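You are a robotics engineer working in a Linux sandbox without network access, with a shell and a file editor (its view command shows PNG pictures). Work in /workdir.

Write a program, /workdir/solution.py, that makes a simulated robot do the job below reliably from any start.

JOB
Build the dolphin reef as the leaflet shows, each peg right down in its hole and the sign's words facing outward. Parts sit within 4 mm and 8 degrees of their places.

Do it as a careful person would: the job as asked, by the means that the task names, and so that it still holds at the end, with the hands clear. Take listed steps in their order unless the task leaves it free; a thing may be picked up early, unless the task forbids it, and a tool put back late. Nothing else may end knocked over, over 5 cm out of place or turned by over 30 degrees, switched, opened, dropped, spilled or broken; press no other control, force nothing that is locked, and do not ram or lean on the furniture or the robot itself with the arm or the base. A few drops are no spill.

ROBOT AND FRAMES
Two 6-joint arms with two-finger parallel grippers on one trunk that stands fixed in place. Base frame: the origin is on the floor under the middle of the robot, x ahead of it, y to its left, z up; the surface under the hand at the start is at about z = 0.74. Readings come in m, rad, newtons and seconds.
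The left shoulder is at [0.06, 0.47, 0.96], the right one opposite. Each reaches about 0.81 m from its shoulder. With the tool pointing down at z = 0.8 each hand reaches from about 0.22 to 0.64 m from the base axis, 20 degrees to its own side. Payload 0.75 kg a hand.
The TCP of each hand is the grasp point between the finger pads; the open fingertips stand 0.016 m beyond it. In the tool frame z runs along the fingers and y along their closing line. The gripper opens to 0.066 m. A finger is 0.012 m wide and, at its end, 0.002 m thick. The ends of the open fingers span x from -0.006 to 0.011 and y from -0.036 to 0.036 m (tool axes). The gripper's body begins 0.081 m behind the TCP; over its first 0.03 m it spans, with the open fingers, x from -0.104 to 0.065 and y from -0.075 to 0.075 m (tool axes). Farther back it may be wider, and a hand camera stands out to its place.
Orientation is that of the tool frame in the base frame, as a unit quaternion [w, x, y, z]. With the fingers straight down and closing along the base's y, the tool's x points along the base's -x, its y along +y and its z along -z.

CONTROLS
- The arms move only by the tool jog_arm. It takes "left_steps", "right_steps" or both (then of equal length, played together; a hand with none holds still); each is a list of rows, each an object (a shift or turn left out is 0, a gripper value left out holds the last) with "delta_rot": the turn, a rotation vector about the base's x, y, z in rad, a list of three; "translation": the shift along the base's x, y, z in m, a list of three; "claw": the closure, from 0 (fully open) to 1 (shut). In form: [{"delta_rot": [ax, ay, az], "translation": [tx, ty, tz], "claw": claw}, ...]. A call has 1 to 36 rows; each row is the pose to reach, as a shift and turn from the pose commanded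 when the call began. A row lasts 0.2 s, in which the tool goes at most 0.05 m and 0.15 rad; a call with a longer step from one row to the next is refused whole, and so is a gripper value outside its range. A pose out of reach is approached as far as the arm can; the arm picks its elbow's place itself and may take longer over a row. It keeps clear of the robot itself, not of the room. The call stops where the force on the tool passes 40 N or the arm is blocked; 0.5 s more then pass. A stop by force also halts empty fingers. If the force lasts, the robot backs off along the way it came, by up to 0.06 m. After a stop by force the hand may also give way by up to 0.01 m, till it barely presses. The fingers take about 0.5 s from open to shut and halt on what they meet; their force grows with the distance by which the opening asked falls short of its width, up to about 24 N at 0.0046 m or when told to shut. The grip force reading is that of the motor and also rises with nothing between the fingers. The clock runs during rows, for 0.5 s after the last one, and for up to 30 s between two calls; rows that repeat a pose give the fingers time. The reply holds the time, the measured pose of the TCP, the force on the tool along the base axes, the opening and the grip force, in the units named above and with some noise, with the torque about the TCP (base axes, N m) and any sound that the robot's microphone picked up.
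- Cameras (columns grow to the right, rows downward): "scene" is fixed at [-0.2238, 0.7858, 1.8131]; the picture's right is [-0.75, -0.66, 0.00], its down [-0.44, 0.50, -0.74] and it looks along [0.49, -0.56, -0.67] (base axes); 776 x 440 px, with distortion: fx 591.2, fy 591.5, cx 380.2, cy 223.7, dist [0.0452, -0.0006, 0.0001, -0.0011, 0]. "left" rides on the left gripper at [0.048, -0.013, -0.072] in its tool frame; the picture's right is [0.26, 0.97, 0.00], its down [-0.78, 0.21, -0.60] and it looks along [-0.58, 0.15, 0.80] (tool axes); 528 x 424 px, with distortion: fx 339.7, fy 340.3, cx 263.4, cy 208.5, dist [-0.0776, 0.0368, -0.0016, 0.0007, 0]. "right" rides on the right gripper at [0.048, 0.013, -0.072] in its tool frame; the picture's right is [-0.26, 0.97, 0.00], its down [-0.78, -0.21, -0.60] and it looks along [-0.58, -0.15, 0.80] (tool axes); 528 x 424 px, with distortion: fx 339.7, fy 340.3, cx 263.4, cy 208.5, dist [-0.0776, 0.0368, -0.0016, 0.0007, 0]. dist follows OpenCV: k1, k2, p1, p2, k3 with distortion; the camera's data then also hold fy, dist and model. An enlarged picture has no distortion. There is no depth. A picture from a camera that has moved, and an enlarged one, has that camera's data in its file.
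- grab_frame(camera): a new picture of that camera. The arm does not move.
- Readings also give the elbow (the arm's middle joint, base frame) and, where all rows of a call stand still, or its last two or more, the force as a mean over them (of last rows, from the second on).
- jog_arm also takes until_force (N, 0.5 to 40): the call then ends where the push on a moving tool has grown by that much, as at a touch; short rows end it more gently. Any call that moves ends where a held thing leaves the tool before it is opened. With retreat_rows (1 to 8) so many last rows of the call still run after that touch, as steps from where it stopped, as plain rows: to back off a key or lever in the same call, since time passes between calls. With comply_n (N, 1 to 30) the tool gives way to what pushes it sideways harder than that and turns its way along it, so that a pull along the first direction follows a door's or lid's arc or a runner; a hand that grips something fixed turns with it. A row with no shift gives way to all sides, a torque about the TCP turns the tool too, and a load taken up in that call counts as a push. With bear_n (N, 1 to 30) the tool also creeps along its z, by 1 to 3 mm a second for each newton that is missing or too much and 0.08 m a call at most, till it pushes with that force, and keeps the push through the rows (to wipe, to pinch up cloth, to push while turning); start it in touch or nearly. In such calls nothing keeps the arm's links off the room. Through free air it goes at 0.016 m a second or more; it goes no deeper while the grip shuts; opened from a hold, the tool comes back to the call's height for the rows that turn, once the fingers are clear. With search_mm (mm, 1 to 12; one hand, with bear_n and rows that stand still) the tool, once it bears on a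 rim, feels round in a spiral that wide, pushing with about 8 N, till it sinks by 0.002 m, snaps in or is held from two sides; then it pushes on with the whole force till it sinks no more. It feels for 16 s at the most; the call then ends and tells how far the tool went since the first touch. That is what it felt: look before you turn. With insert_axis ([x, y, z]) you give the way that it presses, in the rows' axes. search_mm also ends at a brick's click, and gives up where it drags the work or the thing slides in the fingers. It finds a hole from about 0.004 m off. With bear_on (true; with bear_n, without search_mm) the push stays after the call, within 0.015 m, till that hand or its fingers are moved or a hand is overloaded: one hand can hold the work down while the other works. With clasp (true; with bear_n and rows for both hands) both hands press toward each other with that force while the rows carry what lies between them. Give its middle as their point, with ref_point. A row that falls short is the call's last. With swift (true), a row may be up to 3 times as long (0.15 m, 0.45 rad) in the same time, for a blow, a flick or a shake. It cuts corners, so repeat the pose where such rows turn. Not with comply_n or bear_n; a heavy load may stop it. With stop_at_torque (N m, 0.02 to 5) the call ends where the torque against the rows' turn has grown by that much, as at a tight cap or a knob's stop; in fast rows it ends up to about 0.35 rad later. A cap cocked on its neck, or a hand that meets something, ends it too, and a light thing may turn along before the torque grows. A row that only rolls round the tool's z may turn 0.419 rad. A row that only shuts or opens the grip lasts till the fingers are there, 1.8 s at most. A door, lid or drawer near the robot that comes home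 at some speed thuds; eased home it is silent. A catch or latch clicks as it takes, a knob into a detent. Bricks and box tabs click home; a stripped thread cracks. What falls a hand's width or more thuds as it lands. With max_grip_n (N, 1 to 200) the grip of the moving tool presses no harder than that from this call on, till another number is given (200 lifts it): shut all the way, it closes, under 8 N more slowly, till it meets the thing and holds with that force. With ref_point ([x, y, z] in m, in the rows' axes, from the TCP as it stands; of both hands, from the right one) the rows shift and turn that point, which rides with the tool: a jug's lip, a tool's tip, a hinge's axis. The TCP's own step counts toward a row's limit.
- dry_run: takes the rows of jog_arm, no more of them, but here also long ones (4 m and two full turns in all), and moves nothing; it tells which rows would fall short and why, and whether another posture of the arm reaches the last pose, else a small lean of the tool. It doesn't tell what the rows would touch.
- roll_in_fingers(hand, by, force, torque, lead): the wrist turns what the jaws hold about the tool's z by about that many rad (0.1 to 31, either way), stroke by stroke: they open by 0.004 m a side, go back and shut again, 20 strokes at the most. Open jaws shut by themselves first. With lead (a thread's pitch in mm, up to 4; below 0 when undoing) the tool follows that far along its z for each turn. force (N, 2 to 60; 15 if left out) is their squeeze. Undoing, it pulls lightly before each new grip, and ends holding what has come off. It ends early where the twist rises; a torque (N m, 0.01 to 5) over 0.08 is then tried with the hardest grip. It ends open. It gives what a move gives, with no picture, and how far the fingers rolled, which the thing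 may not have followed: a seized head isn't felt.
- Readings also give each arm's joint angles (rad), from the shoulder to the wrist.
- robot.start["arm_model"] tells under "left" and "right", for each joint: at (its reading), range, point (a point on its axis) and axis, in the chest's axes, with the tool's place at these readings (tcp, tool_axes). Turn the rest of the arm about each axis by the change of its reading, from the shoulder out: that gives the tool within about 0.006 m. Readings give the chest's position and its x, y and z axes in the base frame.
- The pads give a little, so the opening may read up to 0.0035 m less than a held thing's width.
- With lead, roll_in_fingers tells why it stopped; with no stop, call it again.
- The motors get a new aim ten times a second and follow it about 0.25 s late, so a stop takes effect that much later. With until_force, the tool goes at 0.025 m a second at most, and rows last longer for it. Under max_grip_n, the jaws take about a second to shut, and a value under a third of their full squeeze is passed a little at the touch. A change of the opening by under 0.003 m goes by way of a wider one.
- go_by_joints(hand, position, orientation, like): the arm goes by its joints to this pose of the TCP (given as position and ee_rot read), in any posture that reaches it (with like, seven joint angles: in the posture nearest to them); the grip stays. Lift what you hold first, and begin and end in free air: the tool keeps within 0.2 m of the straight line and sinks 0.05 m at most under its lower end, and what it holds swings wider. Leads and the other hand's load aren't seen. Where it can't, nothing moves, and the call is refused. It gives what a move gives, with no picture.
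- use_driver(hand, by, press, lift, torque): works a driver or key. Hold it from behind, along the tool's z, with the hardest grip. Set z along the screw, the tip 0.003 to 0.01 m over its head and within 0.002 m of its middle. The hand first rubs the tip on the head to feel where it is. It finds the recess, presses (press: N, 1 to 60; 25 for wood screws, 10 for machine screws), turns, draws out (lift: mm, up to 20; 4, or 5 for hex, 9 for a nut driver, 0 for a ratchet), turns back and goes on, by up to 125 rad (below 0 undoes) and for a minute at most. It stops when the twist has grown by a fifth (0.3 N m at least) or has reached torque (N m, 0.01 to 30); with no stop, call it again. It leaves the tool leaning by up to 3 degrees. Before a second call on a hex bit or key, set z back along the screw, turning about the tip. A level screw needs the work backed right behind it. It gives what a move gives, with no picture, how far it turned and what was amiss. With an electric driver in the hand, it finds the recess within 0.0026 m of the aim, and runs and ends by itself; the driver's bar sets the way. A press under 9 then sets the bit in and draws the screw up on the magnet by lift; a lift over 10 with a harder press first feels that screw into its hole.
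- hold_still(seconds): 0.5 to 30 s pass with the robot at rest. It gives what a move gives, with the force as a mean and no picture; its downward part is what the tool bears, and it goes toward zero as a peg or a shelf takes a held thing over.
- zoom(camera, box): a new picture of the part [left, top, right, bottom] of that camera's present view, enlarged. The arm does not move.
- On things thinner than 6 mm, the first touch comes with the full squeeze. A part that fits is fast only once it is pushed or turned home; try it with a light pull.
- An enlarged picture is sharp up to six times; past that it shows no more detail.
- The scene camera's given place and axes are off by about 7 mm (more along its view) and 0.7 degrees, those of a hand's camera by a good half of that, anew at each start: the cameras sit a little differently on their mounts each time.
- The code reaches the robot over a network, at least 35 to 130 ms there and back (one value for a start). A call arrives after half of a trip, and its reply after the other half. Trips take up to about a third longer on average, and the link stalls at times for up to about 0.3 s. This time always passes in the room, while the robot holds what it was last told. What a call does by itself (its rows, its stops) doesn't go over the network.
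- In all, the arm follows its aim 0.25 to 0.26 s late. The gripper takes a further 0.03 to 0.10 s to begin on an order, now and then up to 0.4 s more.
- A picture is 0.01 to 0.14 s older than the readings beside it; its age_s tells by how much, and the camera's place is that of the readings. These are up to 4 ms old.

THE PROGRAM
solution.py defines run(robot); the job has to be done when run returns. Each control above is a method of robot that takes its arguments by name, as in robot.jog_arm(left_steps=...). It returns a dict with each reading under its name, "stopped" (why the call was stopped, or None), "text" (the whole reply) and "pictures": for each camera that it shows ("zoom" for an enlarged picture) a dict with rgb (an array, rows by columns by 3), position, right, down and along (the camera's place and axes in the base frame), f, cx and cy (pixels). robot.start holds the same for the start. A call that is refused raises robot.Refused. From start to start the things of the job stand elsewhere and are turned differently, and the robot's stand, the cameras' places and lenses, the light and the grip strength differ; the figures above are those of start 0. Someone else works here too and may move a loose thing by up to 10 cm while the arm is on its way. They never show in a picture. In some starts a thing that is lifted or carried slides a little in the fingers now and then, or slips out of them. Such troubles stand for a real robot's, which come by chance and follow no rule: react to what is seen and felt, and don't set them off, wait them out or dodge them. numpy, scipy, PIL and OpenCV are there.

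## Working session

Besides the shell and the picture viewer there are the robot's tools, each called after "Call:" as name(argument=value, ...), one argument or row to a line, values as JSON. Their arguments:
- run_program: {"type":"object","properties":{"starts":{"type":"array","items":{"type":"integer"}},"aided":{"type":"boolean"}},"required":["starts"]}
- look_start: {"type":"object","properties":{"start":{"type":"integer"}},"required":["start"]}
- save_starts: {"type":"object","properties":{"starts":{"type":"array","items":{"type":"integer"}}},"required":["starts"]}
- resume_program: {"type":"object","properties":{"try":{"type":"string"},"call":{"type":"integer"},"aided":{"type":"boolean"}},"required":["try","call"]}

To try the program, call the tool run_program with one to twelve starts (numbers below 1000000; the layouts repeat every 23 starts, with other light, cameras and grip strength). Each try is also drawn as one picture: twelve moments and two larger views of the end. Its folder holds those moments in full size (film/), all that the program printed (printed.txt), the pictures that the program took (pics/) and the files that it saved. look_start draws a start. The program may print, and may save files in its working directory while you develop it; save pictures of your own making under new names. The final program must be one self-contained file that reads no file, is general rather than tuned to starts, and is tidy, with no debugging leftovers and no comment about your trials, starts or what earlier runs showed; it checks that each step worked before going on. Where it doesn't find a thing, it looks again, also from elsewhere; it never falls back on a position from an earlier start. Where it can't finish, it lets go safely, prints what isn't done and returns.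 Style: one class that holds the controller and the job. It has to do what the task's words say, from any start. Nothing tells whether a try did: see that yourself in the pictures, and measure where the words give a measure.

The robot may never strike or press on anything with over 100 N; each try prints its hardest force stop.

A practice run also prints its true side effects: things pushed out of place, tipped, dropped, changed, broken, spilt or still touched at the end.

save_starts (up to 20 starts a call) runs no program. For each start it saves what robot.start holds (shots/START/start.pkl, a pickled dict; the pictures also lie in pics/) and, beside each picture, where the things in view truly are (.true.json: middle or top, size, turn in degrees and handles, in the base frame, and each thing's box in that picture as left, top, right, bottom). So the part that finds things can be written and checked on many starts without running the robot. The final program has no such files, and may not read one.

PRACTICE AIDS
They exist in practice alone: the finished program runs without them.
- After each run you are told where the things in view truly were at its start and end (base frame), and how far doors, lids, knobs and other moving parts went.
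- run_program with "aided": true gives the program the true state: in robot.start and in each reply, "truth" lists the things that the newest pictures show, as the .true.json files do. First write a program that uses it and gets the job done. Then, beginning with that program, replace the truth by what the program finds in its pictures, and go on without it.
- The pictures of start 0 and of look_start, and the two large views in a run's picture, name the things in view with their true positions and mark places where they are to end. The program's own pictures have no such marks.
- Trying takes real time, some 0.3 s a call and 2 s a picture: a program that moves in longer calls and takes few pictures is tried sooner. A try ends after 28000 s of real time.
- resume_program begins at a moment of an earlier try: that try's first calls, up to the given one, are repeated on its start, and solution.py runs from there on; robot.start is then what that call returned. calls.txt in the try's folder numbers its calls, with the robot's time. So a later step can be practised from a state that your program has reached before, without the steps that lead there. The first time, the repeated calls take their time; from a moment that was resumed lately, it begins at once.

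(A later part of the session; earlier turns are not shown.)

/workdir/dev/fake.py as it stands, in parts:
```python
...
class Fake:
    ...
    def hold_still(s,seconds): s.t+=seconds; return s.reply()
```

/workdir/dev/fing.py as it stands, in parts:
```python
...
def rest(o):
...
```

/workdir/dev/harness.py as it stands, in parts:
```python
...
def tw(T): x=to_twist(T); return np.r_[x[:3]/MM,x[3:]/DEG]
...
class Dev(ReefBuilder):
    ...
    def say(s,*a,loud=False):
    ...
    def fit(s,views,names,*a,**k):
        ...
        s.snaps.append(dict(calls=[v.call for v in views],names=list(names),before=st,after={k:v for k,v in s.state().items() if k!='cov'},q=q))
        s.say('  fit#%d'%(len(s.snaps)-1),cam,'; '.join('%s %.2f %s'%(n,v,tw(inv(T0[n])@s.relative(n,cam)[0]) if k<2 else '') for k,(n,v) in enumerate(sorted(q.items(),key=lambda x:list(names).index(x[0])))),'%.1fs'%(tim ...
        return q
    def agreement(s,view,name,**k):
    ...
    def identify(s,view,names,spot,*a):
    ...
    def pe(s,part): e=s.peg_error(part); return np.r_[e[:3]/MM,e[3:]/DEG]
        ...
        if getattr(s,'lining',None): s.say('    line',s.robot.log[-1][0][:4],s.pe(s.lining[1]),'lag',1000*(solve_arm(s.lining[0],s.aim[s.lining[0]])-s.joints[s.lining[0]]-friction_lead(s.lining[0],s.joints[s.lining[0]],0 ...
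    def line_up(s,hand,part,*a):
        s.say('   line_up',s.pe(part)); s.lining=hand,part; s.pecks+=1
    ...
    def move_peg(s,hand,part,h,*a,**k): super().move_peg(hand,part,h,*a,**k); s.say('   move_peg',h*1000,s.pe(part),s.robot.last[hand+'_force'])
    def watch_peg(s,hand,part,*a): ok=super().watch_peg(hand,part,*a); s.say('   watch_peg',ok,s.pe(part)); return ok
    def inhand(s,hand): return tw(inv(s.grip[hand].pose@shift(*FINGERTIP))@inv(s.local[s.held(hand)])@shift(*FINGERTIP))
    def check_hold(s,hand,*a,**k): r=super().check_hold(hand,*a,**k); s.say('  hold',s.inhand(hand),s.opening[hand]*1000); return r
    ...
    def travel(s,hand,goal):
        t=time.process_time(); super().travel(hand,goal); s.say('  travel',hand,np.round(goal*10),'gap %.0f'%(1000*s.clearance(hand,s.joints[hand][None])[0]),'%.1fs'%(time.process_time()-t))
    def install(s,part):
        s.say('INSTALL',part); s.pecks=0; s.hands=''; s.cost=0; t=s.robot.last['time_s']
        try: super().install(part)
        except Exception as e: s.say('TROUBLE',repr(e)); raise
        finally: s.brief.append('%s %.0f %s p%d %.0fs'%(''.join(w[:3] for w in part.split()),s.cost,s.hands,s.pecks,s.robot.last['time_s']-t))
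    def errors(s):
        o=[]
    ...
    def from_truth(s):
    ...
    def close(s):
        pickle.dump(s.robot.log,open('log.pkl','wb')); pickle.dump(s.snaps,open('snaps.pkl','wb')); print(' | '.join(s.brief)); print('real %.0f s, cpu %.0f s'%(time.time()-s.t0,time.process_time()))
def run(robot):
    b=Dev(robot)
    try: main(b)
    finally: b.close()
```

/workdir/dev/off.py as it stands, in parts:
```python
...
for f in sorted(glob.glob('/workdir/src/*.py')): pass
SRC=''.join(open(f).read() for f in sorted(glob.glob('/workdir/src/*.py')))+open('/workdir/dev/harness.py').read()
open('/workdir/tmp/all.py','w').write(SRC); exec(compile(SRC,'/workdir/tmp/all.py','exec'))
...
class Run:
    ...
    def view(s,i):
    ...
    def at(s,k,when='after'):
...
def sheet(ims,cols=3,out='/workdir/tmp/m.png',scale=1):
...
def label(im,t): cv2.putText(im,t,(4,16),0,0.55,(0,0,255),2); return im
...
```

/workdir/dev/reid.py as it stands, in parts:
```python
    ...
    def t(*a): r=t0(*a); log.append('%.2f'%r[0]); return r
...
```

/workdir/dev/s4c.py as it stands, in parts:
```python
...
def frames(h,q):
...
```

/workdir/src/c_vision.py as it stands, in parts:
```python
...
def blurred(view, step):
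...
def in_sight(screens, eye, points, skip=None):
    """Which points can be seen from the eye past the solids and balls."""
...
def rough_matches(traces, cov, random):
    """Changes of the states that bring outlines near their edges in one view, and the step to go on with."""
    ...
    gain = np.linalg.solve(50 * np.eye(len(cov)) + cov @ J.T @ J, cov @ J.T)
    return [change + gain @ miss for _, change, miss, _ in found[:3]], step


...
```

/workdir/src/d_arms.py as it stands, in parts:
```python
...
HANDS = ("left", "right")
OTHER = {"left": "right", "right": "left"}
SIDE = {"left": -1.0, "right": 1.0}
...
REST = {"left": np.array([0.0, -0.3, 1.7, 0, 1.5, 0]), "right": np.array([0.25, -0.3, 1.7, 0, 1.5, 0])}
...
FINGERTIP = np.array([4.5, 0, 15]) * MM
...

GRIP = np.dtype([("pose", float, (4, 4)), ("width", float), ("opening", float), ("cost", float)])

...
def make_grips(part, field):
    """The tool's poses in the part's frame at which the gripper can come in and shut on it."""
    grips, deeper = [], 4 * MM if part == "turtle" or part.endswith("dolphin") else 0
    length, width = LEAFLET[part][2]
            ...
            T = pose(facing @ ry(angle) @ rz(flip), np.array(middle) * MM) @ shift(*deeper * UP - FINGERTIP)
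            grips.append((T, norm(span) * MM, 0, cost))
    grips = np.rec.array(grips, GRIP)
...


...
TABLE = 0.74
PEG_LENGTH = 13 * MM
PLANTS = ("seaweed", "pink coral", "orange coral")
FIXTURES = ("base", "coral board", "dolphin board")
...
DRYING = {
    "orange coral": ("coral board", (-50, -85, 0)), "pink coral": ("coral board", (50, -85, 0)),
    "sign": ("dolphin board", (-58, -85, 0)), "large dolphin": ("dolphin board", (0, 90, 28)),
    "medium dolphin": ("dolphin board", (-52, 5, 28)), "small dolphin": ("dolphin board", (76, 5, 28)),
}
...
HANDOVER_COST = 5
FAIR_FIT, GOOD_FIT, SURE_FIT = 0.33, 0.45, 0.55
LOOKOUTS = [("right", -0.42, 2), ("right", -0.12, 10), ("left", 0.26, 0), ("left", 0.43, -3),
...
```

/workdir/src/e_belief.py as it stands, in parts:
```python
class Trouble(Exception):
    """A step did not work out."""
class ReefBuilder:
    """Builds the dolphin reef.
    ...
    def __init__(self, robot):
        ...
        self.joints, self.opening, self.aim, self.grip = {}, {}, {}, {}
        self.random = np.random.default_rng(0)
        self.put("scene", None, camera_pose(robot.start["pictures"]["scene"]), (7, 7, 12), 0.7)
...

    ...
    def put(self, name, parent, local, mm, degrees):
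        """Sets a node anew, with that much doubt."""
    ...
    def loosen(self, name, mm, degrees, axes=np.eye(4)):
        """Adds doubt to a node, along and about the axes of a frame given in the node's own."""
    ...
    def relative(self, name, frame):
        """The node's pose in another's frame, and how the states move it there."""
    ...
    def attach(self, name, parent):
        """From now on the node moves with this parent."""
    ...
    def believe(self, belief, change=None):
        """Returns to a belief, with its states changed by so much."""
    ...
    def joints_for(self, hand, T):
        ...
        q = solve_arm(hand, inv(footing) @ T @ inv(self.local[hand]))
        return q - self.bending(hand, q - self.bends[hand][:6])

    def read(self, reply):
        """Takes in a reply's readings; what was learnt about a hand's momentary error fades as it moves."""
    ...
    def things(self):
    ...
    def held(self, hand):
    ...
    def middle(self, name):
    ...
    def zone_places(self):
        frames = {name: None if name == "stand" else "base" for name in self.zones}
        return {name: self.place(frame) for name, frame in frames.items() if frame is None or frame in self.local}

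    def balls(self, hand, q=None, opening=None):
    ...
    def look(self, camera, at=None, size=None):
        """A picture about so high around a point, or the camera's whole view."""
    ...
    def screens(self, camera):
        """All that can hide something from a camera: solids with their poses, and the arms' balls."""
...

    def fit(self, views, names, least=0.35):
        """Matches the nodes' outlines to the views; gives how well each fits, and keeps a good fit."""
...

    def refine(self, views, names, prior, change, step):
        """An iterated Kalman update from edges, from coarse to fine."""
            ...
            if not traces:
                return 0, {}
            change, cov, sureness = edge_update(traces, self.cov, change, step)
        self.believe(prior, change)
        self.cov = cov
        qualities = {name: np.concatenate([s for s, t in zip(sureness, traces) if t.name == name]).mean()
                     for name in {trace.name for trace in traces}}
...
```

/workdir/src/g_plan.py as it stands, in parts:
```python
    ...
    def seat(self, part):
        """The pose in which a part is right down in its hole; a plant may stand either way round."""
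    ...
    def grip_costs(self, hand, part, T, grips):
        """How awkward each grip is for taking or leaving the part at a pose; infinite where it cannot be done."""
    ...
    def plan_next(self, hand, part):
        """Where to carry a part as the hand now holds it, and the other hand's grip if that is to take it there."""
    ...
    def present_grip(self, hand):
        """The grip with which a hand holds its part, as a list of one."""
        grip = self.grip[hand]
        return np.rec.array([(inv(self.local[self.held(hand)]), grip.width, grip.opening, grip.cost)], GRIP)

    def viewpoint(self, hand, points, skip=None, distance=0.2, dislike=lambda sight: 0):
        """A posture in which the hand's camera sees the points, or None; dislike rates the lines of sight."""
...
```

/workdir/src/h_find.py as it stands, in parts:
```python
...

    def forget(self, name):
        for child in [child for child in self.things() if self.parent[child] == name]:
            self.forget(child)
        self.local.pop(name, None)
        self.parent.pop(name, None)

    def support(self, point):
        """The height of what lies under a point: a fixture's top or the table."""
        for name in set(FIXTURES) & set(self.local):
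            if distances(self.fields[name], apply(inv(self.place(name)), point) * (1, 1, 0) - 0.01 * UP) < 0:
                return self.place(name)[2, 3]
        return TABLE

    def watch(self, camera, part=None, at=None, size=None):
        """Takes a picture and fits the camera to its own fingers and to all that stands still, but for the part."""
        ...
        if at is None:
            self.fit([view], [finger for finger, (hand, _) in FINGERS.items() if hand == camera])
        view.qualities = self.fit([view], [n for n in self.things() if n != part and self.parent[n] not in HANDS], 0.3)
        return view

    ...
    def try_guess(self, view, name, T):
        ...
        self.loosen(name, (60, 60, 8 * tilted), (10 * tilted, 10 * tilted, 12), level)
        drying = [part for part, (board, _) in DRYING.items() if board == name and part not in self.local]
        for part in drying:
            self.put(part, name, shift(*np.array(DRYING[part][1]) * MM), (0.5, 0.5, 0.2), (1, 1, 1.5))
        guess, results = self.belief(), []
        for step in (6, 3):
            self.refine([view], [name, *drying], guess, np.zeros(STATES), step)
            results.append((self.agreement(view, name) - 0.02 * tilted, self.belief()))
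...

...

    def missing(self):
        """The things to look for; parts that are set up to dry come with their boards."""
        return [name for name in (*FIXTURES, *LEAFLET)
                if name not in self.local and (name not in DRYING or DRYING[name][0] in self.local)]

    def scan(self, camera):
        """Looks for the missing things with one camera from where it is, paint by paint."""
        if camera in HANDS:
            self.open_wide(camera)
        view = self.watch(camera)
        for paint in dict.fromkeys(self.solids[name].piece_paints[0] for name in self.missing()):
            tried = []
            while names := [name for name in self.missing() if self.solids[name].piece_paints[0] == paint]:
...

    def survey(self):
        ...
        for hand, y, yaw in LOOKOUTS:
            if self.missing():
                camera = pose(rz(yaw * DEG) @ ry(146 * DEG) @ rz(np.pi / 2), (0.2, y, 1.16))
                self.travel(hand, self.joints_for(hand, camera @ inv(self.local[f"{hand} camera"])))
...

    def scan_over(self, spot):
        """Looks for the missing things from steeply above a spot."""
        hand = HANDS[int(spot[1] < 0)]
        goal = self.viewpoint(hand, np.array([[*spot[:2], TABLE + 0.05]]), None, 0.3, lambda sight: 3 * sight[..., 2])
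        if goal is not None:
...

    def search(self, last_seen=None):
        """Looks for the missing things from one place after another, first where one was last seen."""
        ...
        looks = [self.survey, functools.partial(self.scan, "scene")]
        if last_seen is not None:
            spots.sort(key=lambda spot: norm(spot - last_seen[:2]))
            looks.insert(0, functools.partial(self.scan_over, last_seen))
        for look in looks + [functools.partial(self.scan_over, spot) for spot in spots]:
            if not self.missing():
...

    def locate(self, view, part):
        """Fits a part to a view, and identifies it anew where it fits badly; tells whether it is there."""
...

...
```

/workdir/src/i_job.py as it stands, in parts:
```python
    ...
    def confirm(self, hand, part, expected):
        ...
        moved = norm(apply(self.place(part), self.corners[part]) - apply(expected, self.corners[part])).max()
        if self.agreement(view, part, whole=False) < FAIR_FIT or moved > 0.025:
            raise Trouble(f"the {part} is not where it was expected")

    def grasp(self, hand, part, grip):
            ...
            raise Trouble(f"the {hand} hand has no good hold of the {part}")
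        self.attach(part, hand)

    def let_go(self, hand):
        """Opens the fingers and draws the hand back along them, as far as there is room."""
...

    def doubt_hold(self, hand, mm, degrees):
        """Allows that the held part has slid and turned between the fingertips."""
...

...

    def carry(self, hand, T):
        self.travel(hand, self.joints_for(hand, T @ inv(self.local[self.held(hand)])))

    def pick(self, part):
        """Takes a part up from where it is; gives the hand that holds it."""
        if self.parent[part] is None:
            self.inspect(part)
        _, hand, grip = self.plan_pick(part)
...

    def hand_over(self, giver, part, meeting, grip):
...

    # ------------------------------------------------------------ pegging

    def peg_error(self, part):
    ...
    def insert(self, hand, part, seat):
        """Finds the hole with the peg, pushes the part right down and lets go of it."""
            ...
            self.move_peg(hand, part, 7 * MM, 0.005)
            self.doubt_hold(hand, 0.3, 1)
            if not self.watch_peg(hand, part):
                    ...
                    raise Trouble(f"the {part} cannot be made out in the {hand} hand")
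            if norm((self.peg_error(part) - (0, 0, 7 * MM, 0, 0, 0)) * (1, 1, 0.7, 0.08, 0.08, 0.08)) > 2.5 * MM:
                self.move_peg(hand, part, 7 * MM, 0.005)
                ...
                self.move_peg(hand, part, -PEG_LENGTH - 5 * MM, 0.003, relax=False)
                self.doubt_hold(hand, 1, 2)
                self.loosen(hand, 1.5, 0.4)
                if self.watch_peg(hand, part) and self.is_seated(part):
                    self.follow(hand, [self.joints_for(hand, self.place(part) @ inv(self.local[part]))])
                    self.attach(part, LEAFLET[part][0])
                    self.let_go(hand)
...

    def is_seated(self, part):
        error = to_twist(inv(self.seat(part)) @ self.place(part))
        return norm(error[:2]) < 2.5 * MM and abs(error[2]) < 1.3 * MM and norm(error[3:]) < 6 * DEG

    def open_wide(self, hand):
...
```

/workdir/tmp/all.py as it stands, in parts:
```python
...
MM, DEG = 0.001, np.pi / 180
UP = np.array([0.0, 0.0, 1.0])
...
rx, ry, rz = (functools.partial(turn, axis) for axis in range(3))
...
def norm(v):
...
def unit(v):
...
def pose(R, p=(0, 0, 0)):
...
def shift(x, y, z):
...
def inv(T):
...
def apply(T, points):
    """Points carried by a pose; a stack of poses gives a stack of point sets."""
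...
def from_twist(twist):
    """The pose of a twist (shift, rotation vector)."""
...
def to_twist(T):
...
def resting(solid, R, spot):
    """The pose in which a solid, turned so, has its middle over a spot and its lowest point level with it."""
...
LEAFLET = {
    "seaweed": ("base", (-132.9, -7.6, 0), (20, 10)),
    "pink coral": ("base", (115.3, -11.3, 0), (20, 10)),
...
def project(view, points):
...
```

View /workdir/tmp/m.png

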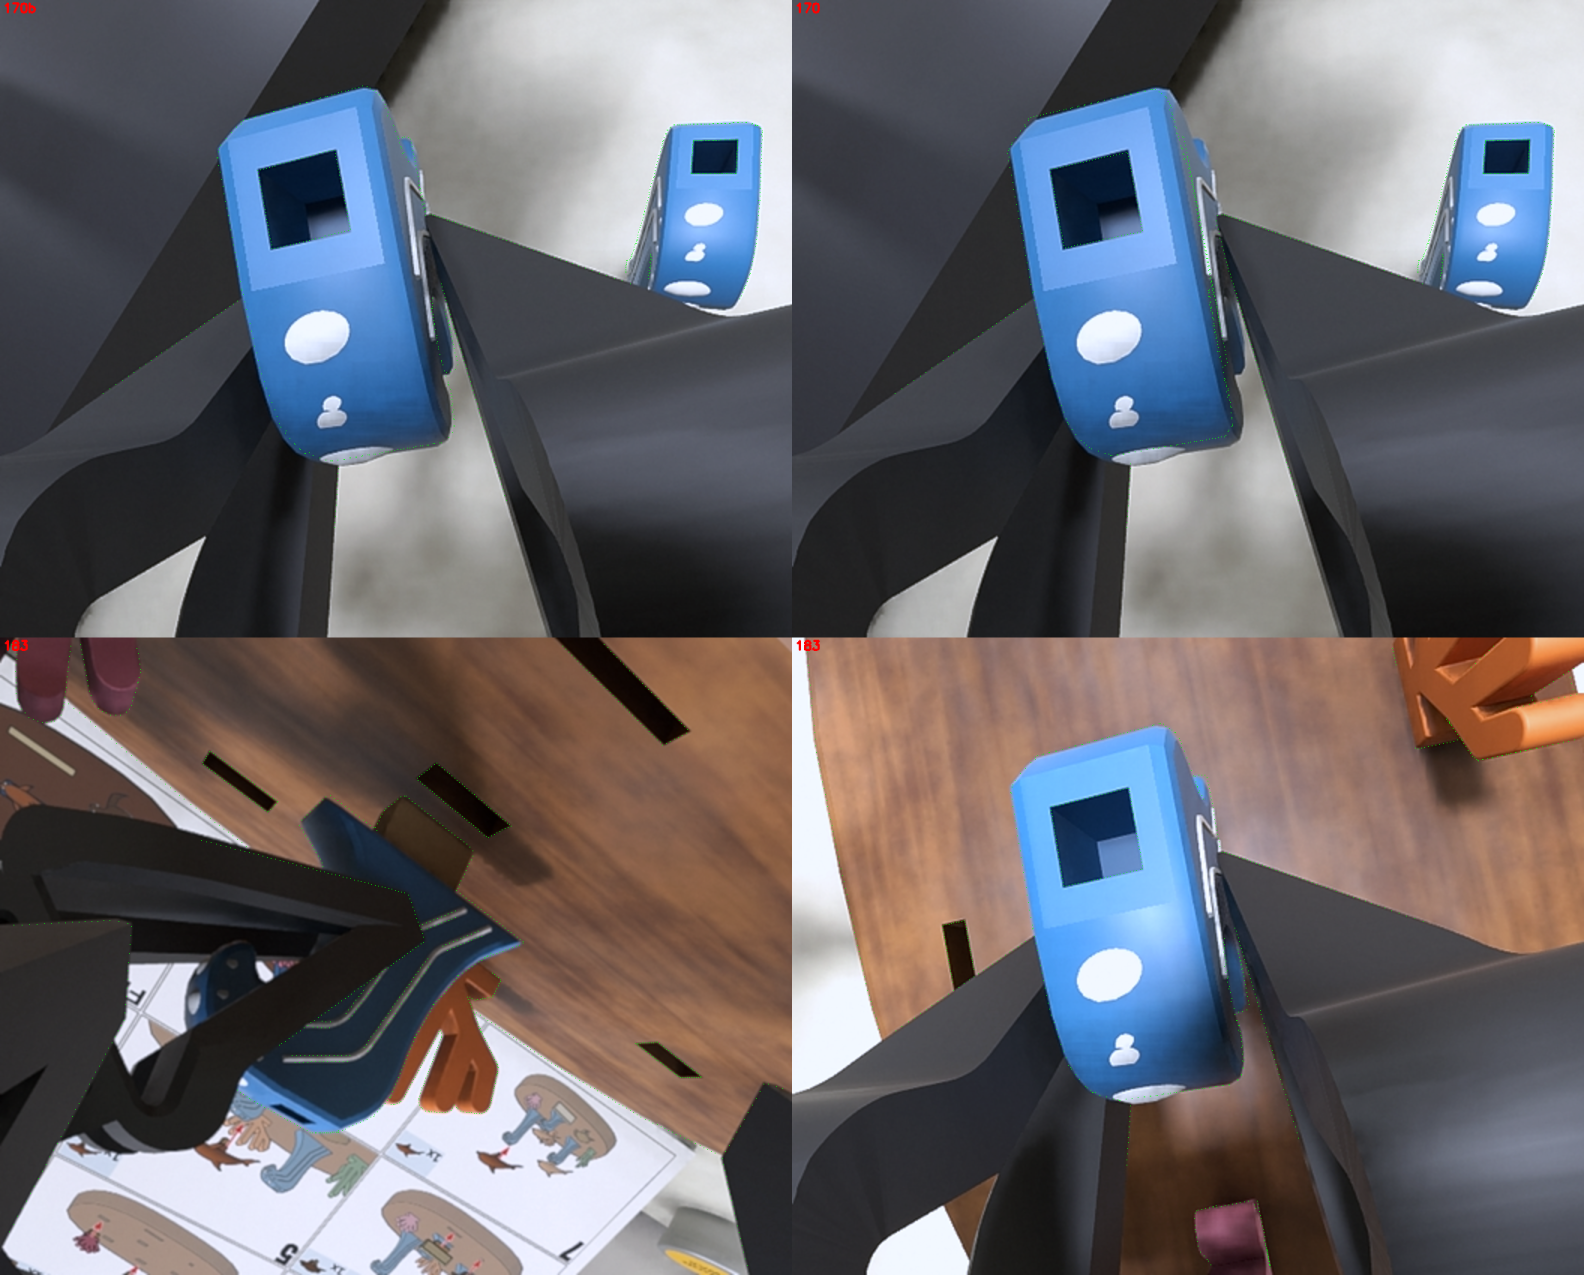

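```bash
cd /workdir && cat > tmp/t3.py <<'E'
from off import *
ims=[]
for run in ('014_start1','014_start4','013_start3','013_start11'):
    R=Run(run); b=R.b; last={}
    for k,s in enumerate(R.snaps):
        for c in s['calls']: last[c]=k
    for c,k in last.items():
        R.at(k)
        if 'sign' not in b.local: continue
        v=R.view(c); T=inv(b.place(v.camera))@b.place('sign'); eye=inv(T)[:3,3]; side=np.sign(eye[1])
        g=np.stack(np.meshgrid(np.arange(-38,38,.25),[4*side],np.arange(26,0,-.25)),-1)[0].transpose(1,0,2)*MM
        px=project(v,apply(T,g)).astype(np.float32)
        if abs(unit(eye)[1])<.25 or np.all((px>0)&(px<v.size),-1).mean()<.7 or norm(eye)/v.f>.0009: continue
        im=cv2.remap(v.image,px.clip(-9,2000),None,cv2.INTER_LINEAR); ims.append(label(np.clip(im[:,:,::-1],0,255).astype(np.uint8).copy(),'%d %.2f %.2f'%(c,unit(eye)[1],norm(eye)/v.f*1000)))
sheet(ims,5)
E
./py tmp/t3.py
```

```text
(no output)
```

View /workdir/tmp/m.png

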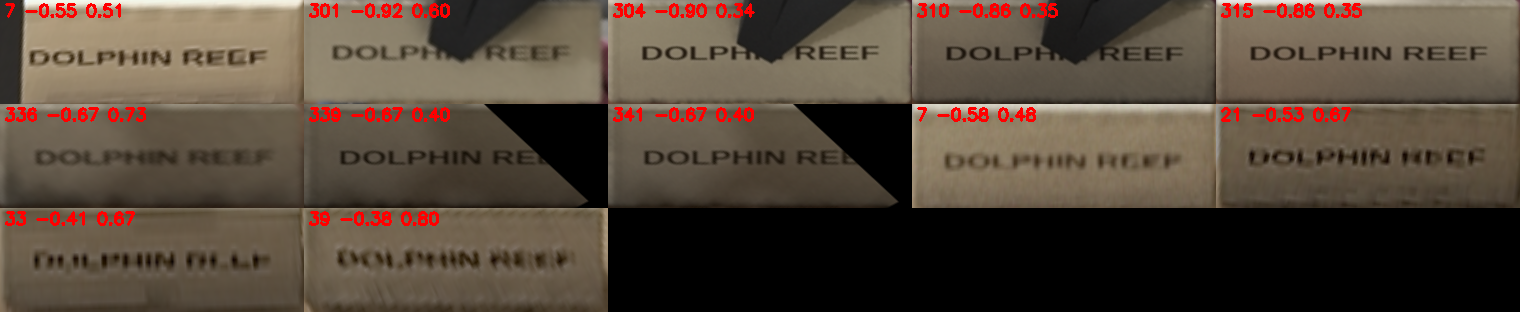

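```bash
cd /workdir && python3 - <<'E'
def edit(p,*pairs):
    s=open(p).read()
    for a,b in pairs:
        if isinstance(a,tuple): i=s.index(a[0]); j=s.index(a[1],i) if a[1] else len(s); s=s[:i]+b+s[j:]
        else: assert s.count(a)==1,(p,a,s.count(a)); s=s.replace(a,b)
    open(p,'w').write(s)
open('dev/ed.py','w').write('''def edit(p,*pairs):
    s=open(p).read()
    for a,b in pairs:
        if isinstance(a,tuple): i=s.index(a[0]); j=s.index(a[1],i) if a[1] else len(s); s=s[:i]+b+s[j:]
        else: assert s.count(a)==1,(p,a,s.count(a)); s=s.replace(a,b)
    open(p,'w').write(s)
''')
edit('src/d_arms.py',
('GRIP = np.dtype([("pose", float, (4, 4)), ("width", float), ("opening", float), ("cost", float)])',
 '''# The tool's pose in the part's frame before the fingers shut and after, the part's width there, and the opening.
GRIP = np.dtype([("pose", float, (4, 4)), ("hold", float, (4, 4)), ("width", float), ("opening", float),
                 ("cost", float)])'''),
('grips.append((T, norm(span) * MM, 0, cost))','grips.append((T, T, norm(span) * MM, 0, cost))'),
('FAIR_FIT, GOOD_FIT, SURE_FIT = 0.33, 0.45, 0.55','POOR_FIT, GOOD_FIT, SURE_FIT = 0.18, 0.43, 0.55'),
('PLANTS = (','ROUND_PARTS = ("turtle", "small dolphin", "medium dolphin", "large dolphin")\nPLANTS = ('),
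('4 * MM if part == "turtle" or part.endswith("dolphin") else 0','4 * MM if part in ROUND_PARTS else 0'))
edit('src/g_plan.py',
('''        grip = self.grip[hand]
        return np.rec.array([(inv(self.local[self.held(hand)]), grip.width, grip.opening, grip.cost)], GRIP)
''','''        grip, T = self.grip[hand], inv(self.local[self.held(hand)])
        return np.rec.array([(T, T, grip.width, grip.opening, grip.cost)], GRIP)

    def plan_laying(self, hand):
        """A free place on the table where the hand can leave its part at rest."""
        part, grip = self.held(hand), self.present_grip(hand)
        solid = self.solids[part]
        spots = np.array([(x, -SIDE[hand] * y, TABLE) for x in (0.3, 0.35, 0.4) for y in np.arange(-0.1, 0.4, 0.05)])
        room = self.free_room(spots[:, None] + 0.1 * UP, np.array([0.06]), (part,))
        spots = spots[np.argsort(0.003 * self.random.normal(size=len(spots)) - room)[:8]]
        poses = [resting(solid, rz(self.random.uniform(0, 2 * np.pi)) @ R, spot)
                 for spot in spots for R in self.rests[part] for _ in range(10)]
        costs = [self.grip_costs(hand, part, T, grip)[0] + 30 * (apply(T, solid.centre)[2] - TABLE) for T in poses]
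        if min(costs) == np.inf:
            raise Trouble(f"there is no place to lay the {part} down")
        return poses[np.argmin(costs)]
'''))
edit('src/c_vision.py',
('    return [change + gain @ miss for _, change, miss, _ in found[:3]], step','    return [np.zeros(len(cov))] + [change + gain @ miss for _, change, miss, _ in found[:3]], step'))
edit('src/e_belief.py',
(('    def fit(self','    def refine'),'''    def fit(self, views, names, least=POOR_FIT):
        """Matches the nodes' outlines to the views; gives how well they fit, and keeps a good enough fit."""
        traces = self.traces(views, names, 9)
        if not traces:
            return 0
        prior, results, lift = self.belief(), [], max(traces, key=lambda trace: len(trace.points)).lift
        changes, step = rough_matches([t for t in traces if t.view is traces[0].view], self.cov, self.random)
        spread = lift @ self.cov @ lift.T + 1e-8 * np.eye(6)
        for change in changes:
            quality, change = self.refine(views, names, prior, change, step)
            surprise = lift @ change @ np.linalg.solve(spread, lift @ change)
            results.append((quality - 0.002 * min(surprise, 60), quality, self.belief()))
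            if quality > 0.65:
                break
        _, quality, belief = max(results, key=lambda result: result[0])
        self.believe(belief if quality >= least else prior)
        return quality

'''),
('                return 0, {}\n','                return 0, change\n'),
(('        qualities = {name: np.concatenate',None),'        return np.concatenate(sureness).mean(), change\n'),
('''        frames = {name: None if name == "stand" else "base" for name in self.zones}
        return {name: self.place(frame) for name, frame in frames.items() if frame is None or frame in self.local}
''','''        """The poses of the room that is kept out of, as far as they are known."""
        bench = self.place("base") if self.bench is None and "base" in self.local else self.bench
        return {name: bench for name in self.zones if bench is not None} | {"stand": np.eye(4)}
'''),
('        self.random = np','''        self.riders = {part: (board, shift(*np.array(at) * MM)) for part, (board, at) in DRYING.items()}
        self.bench, self.last_seen, self.done = None, None, []
        self.random = np'''))
edit('src/h_find.py',
(('    def forget','    def support'),'''    def forget(self, name):
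        """Gives a thing up for lost; what stands in its holes will be found again along with it."""
        spot = self.middle(name)
        for child in [child for child in self.things() if self.parent[child] == name]:
            rider = name, self.local[child]
            self.forget(child)
            self.riders[child] = rider
        self.last_seen = spot
        for record in (self.local, self.parent, self.riders):
            record.pop(name, None)

'''),
('''        view.qualities = self.fit([view], [n for n in self.things() if n != part and self.parent[n] not in HANDS], 0.3)''',
 '''        self.fit([view], [name for name in self.things() if name != part and self.parent[name] not in HANDS], 0.3)'''),
('if hand == camera])','if hand == camera], 0.35)'),
(('        drying = [part for part','        guess, results'),'''        names = [name]
        for part in LEAFLET:
            if part in self.riders and self.riders[part][0] in names and part not in self.local:
                self.put(part, *self.riders[part], (0.5, 0.5, 0.2), (1, 1, 1.5))
                names.append(part)
'''),
('[name, *drying]','names'),
(('    def missing','    def scan(self'),'''    def missing(self):
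        return [name for name in (*FIXTURES, *LEAFLET) if name not in self.local and name not in self.riders]

    def review(self, view, part=None):
        """Forgets the loose things, other than the part, that should be in plain view and are not."""
        for trace in self.traces([view], [name for name in self.things() if not self.parent[name] and name != part]):
            if trace.share > 0.6 and len(trace.points) > 30 and self.agreement(view, trace.name) < POOR_FIT:
                self.forget(trace.name)

'''),
('''        view = self.watch(camera)
''','''        view = self.watch(camera)
        self.review(view)
'''),
('def search(self, last_seen=None):','def search(self):'),
('''        if last_seen is not None:
            spots.sort(key=lambda spot: norm(spot - last_seen[:2]))
            looks.insert(0, functools.partial(self.scan_over, last_seen))
''','''        if self.last_seen is not None:
            spots.sort(key=lambda spot: norm(spot - self.last_seen[:2]))
            looks.insert(0, functools.partial(self.scan_over, self.last_seen))
'''),
('''            if self.missing():
                camera''','''            if self.missing() and not self.held(hand):
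                camera'''),
('''        hand = HANDS[int(spot[1] < 0)]
        goal = self.viewpoint(hand, np.array''','''        hand = self.free_hand(spot)
        goal = self.viewpoint(hand, np.array'''),
('''    def scan_over(''','''    def free_hand(self, spot):
        """The empty hand on the side of a spot, or else the other."""
        hand = "right" if spot[1] < 0 else "left"
        return OTHER[hand] if self.held(hand) else hand

    def scan_over('''),
(('    def locate',None),'''    def read_sign(self, view):
        """Turns the sign's frame round where the view shows its words on the other face; tells whether it did."""
        T, camera = self.place("sign"), self.place(view.camera)
        facing = unit(apply(inv(T), camera[:3, 3]))[1]
        grid = np.stack(np.meshgrid(np.arange(-28, 29), [4 * np.sign(facing)], [7, 12, 13, 14, 19]), -1)[0]
        points = apply(T, grid * MM)
        pixels = project(view, apply(inv(camera), points)).astype(np.float32)
        shown = in_sight(self.screens(view.camera), camera[:3, 3], points.reshape(-1, 3), "sign").reshape(-1, 5).all(1)
        shown &= np.all((pixels > 0) & (pixels < view.size), (1, 2))
        if abs(facing) < 0.35 or shown.mean() < 0.4 or self.agreement(view, "sign", whole=False) < 0.3:
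            return False
        light = np.log(cv2.remap(blurred(view, 2), pixels[shown], None, cv2.INTER_LINEAR).sum(-1) + 15)
        worded = np.median(light[:, ::4].mean(1) - light[:, 1:4].mean(1)) > 0.06
        if worded == (facing < 0):
            return False
        self.put("sign", self.parent["sign"], self.local["sign"] @ pose(rz(np.pi)), 1.5, 1.5)
        return True

    def locate(self, view, part):
        """Fits a part to a view, and identifies it anew where it fits badly; tells whether it is there."""
        self.fit([view], [part])
        fit, before, spot = self.agreement(view, part, whole=False), self.belief(), self.middle(part)
        if self.parent[part]:
            return fit > POOR_FIT
        if fit < SURE_FIT:
            self.forget(part)
            if self.identify(view, [part], spot, max(fit + 0.05, GOOD_FIT)):
                return True
            self.believe(before)
        return fit > 0.3

    def inspect(self, part):
        """Takes a close look at a part, from its flat side if it may be, and searches for it if it has gone."""
        for _ in range(4):
            self.search()
            T, spot = self.place(part), self.middle(part)
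            hand = self.free_hand(spot)
            goal = self.viewpoint(hand, apply(T, self.corners[part]), part, 0.26,
                                  lambda sight: 3 * np.abs(sight[..., 2] + 0.7) - 2 * np.abs(sight @ T[:3, 1]))
            if goal is None:
                return
            self.travel(hand, goal)
            self.open_wide(hand)
            self.review(self.watch(hand, part), part)
            if part in self.local:
                self.loosen(part, (1, 1, 0.3), (0.5, 0.5, 2), pose(T[:3, :3].T))
                view = self.look(hand, spot, 0.2)
                if not self.locate(view, part):
                    self.forget(part)
                elif part == "sign":
                    self.read_sign(view)
            if not self.missing():
                return
        raise Trouble(f"the {part} cannot be made out")
'''))
edit('src/i_job.py',
('self.agreement(view, part, whole=False) < FAIR_FIT','self.agreement(view, part, whole=False) < POOR_FIT'),
('''        self.attach(part, hand)

    def let_go''','''        tips = shift(*FINGERTIP)
        miss = to_twist(inv(self.place(part) @ grip.pose @ tips) @ self.place(hand) @ tips) * (1, 0, 1, 0, 1, 0)
        self.put(part, hand, tips @ inv(grip.hold @ tips @ from_twist(miss)), 0.2, 0.3)

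    def let_go'''),
(('    def doubt_hold','    def carry'),'''    def track(self, hand, views, mm, degrees):
        """Fits the held part, which may have slid and turned so much, or far more; tells whether it is made out."""
        part, prior, best = self.held(hand), self.belief(), None
        if self.opening[hand] < 2 * MM:
            raise Trouble(f"the {part} has slipped out of the {hand} hand")
        across = 0.2 if part not in ROUND_PARTS and abs(self.local[part][1, 1]) > 0.9 else 0.5
        tips = inv(self.local[part]) @ shift(*FINGERTIP)
        for pivot in (None, 0, -20, 20, -40, 40, -65, 65):
            self.believe(prior)
            if pivot is not None:
                self.local[part], mm, degrees = self.local[part] @ tips @ pose(ry(pivot * DEG)) @ inv(tips), 5, 10
            self.loosen(part, mm * np.array([1, across, 1]), degrees * np.array([across, 1, across]), tips)
            quality = self.fit(views, [part]) - (0 if pivot is None else 0.15 if pivot else 0.04)
            if best is None or quality > best[0]:
                best = quality, self.belief()
            if best[0] > (SURE_FIT if pivot is None else 0.3):
                break
        self.believe(best[1])
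        return best[0] > POOR_FIT

    def check_hold(self, hand, mm, degrees):
        self.track(hand, [self.watch(hand)], mm, degrees)

'''),
('''    def pick(self, part):
        """Takes a part up from where it is; gives the hand that holds it."""
        if self.parent[part] is None:
''','''    def pick(self, part, careful):
        """Takes a part up from where it is; gives the hand that holds it."""
        if careful or self.parent[part] is None:
'''),
('''    # ------------------------------------------------------------ pegging
''','''    def lay_down(self, hand):
        part, T = self.held(hand), self.plan_laying(hand)
        self.carry(hand, shift(0, 0, 0.035) @ T)
        self.glide(hand, T @ inv(self.local[part]), 0.005)
        self.attach(part, None)
        self.loosen(part, 3, 5)
        self.let_go(hand)

    # ------------------------------------------------------------ pegging
'''),
(('    def watch_peg','    def line_up'),'''    def peg_views(self, hand, part):
        """Both hands' pictures of a part at its hole."""
        return [self.watch(OTHER[hand], part, apply(self.seat(part), 0.03 * UP), 0.13), self.watch(hand, part)]

    def watch_peg(self, hand, part, mm, degrees):
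        """Fits the held part and what it goes into to both hands' pictures."""
        views, on = self.peg_views(hand, part), LEAFLET[part][0]
        if max(self.agreement(view, on, whole=False) for view in views) < POOR_FIT:
            raise Trouble(f"the {on} is not where it was expected")
        if not self.track(hand, views, mm, degrees):
            raise Trouble(f"the {part} cannot be made out in the {hand} hand")
        if part == "sign" and self.read_sign(views[0]):
            raise Trouble("the sign's words face inward")

'''),
(('            self.doubt_hold(hand, 0.3, 1)','            if norm((self.peg_error'),'''            self.watch_peg(hand, part, 0.3 + (attempt > 0), 1 + 2 * (attempt > 0))
'''),
(('                self.doubt_hold(hand, 1, 2)','                    self.follow'),'''                self.loosen(hand, 1.5, 0.4)
                self.watch_peg(hand, part, 1, 2)
                if self.is_seated(part, 2.5 * MM):
'''),
('''    def is_seated(self, part):''','''    def is_seated(self, part, gap=1.3 * MM):'''),
('abs(error[2]) < 1.3 * MM','abs(error[2]) < gap'),
(('    def install',None),'''    def install(self, part, careful):
        """Takes a part to its hole, from hand to hand where need be, and checks that it stands there."""
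        hand = self.parent[part] if self.parent[part] in HANDS else self.pick(part, careful)
        for _ in range(6):
            target, grip = self.plan_next(hand, part)
            if grip is None:
                break
            self.hand_over(hand, part, target, grip)
            hand = OTHER[hand]
        else:
            raise Trouble(f"no hand gets a useful hold of the {part}")
        self.insert(hand, part, target)
        self.loosen(part, (0.5, 0.5, 1), 1.5)
        if self.fit(self.peg_views(hand, part), [part]) < POOR_FIT or not self.is_seated(part):
            raise Trouble(f"the {part} is not right down in its hole")

    def recover(self, keep_hold):
        """After a trouble: sees what the hands still hold, gets them clear, and lays a part down unless it is kept."""
        self.read(self.robot.hold_still(seconds=1.5))
        for hand in sorted(HANDS, key=lambda hand: bool(self.held(hand))):
            if self.held(hand) and self.opening[hand] < 2 * MM:
                self.forget(self.held(hand))
            if self.clearance(hand, self.joints[hand][None]) < 0.01:
                if self.held(hand) or hand not in self.grip:
                    self.glide(hand, shift(0, 0, 0.025) @ self.place(hand), 0.005)
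                else:
                    self.let_go(hand)
            self.take_up_command(hand)
            if self.held(hand):
                self.check_hold(hand, 2, 6)
                if not keep_hold:
                    self.lay_down(hand)

    def attempt(self, step, *arguments):
        """Runs a step; tells whether it worked, and prints why not."""
        try:
            step(*arguments)
        except (Trouble, self.robot.Refused) as trouble:
            print(f"Trouble: {trouble}.")
            return False
        return True

    def prepare(self):
        """Finds the base, the boards and the parts."""
        for hand in HANDS:
            self.take_up_command(hand)
        self.travel("left", REST["left"])
        self.search()
        self.bench = self.place("base")

    def next_part(self, part, careful):
        self.search()
        if careful and self.parent[part] == LEAFLET[part][0]:
            self.inspect(part)
        if self.parent[part] in HANDS or not self.is_seated(part):
            self.install(part, careful)
        self.done.append(part)

    def check_reef(self):
        """Looks the reef over with both hands; a part that does not stand in its hole counts as not done."""
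        doubtful = set()
        for hand in HANDS:
            goal = self.viewpoint(hand, np.array([self.middle(part) for part in LEAFLET]) + 0.08 * UP, None, 0.3,
                                  lambda sight: 3 * np.abs(sight[..., 2] + 0.5) - sight[..., 0])
            if goal is not None:
                self.travel(hand, goal)
                self.open_wide(hand)
                view = self.watch(hand)
                for trace in self.traces([view], LEAFLET):
                    if trace.share > 0.5:
                        self.loosen(trace.name, (0.2, 0.2, 0.7), 0.5)
                        if self.fit([view], [trace.name]) < POOR_FIT or not self.is_seated(trace.name):
                            doubtful.add(trace.name)
        for part in doubtful:
            self.inspect(part)
        self.done = [part for part in self.done if self.is_seated(part)]

    def withdraw(self):
        for hand in HANDS:
            self.travel(hand, REST[hand])

    def build(self):
        """Puts the parts in, in the leaflet's order, trying each several times."""
        failures = dict.fromkeys(LEAFLET, 0)
        going = any(self.attempt(self.prepare) for _ in range(2))
        while going and len(self.done) < len(LEAFLET):
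            part = next(part for part in LEAFLET if part not in self.done)
            if not self.attempt(self.next_part, part, failures[part] > 0):
                self.attempt(self.recover, failures[part] % 3 < 2)
            elif len(self.done) == len(LEAFLET):
                self.attempt(self.check_reef)
            failures[part] += 1
            going = failures[part] < 9 or part in self.done
        self.attempt(self.withdraw)
        left_over = [part for part in LEAFLET if part not in self.done]
        print(f"Not done: {', '.join(left_over)}." if left_over else "The dolphin reef is built.")
'''))
open('src/z_run.py','w').write('''

def run(robot):
    ReefBuilder(robot).build()
''')
edit('dev/harness.py',
(("        s.say('  fit#%d'","        return q"),"""        if q and 'finger' not in names[0]: s.say('  fit#%d'%(len(s.snaps)-1),cam[0],names[0] if len(names)==1 else 'all',q,tw(inv(T0[names[-1]])@s.relative(names[-1],cam)[0]))
"""),
("ok=super().watch_peg(hand,part,*a); s.say('   watch_peg',ok,s.pe(part)); return ok","super().watch_peg(hand,part,*a); s.say('   watch_peg',s.pe(part),'hold',s.inhand(hand))"),
("inv(s.grip[hand].pose@","inv(s.grip[hand].hold@"),
("def install(s,part):","def install(s,part,*a):"),("super().install(part)","super().install(part,*a); s.say(' SEATED',s.pe(part))"),
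("    def errors(s):","""    def prepare(s): super().prepare(); s.say('PREPARED',s.errors() if s.robot.truth else '')
    def forget(s,n): s.say(' forget',n,'by',traceback.extract_stack()[-2].name); super().forget(n)
    def recover(s,*a): s.say('RECOVER',*a); super().recover(*a)
    def lay_down(s,*a): s.say(' LAY',*a); super().lay_down(*a)
    def inspect(s,*a): s.say(' inspect',*a); super().inspect(*a)
    def check_reef(s):
        s.say('CHECK'); super().check_reef()
        for p in LEAFLET: s.say('  ',p,s.pe(p))
    def attempt(s,step,*a):
        def f(*a):
            try: step(*a)
            except Exception as e: s.say('FAILED',step.__name__,repr(e),[x.name for x in traceback.extract_tb(e.__traceback__)]); print('[%d]'%(len(s.robot.log)-1),end=' '); raise
        return super().attempt(f,*a)
    def errors(s):"""),
("        except Exception as e: s.say('TROUBLE',repr(e)); raise\n",""))
E
echo "def main(b): b.build()" > dev/go.py; ./mk go
cat > tmp/t.py <<'E'
from fake import *
os.chdir('/workdir/tmp')
b=Dev(Fake(int(sys.argv[1]))); b.from_truth(); b.robot.robot.b=b
for p,(bd,at) in DRYING.items(): b.attach(p,bd)
b.fit=lambda v,n,*a:.7; b.agreement=lambda *a,**k:.7; b.read_sign=lambda v:False
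def seated(p,*a):
    ok=norm((b.place(p)-b.seat(p))[:3,3])<.008
    if ok and b.parent[p] not in HANDS: b.local[p]=inv(b.place(b.parent[p]))@b.seat(p)
    return ok
b.is_seated=seated
h=b.pick('seaweed',False); b.recover(False)
b.build(); b.close()
E
./py tmp/t.py 1; ./py dev/reid.py 013_start0 31 24 | cut -c1-200; cat > tmp/t3.py <<'E'
from off import *
R=Run('014_start1'); b=R.b
for k,c,h in ((170,None,'right'),(298,None,'right'),(293,0,'right')):
    vs=R.at(k-1); vs=[R.view(i) for i in R.snaps[k]['calls']]; L=b.local[b.held(h)]; t=time.time(); print(b.track(h,vs,2,4),tw(inv(shift(*FINGERTIP))@b.local[b.held(h)]@inv(L)@shift(*FINGERTIP)),time.time()-t)
v=R.at(275)[0]; print(b.read_sign(v)); b.local['sign']=b.local['sign']@pose(rz(np.pi)); print(b.read_sign(v),b.read_sign(v))
E
./py tmp/t3.py
```

```text
1958 solution.py
The dolphin reef is built.
sea 1 l p1 47s | pincor 8 lr p1 63s | oracor 7 l p1 50s | showav 15 lr p1 92s | medwav 4 l p1 52s | talwav 2 r p1 54s | sig 0 r p1 47s | tur 4 r p1 55s | smadol 1 r p1 37s | meddol 4 r p1 45s | lardol 3 r p1 37s
real 39 s, cpu 40 s
31 dolphin board True g0.58 0.59 0.59 0.59 0.9s
24 tall wave True g0.63 0.79 0.5s
True [ 0.5 -3.4  1.4  2.6  1.3  3.2] 0.7995352745056152
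True [ 0.2  0.  -0.1 -0.3  0.1 -0.2] 1.193272590637207
True [ 0.3  0.  -0.4 -0.3 -0.1 -0. ] 2.9595656394958496
False
True False
```

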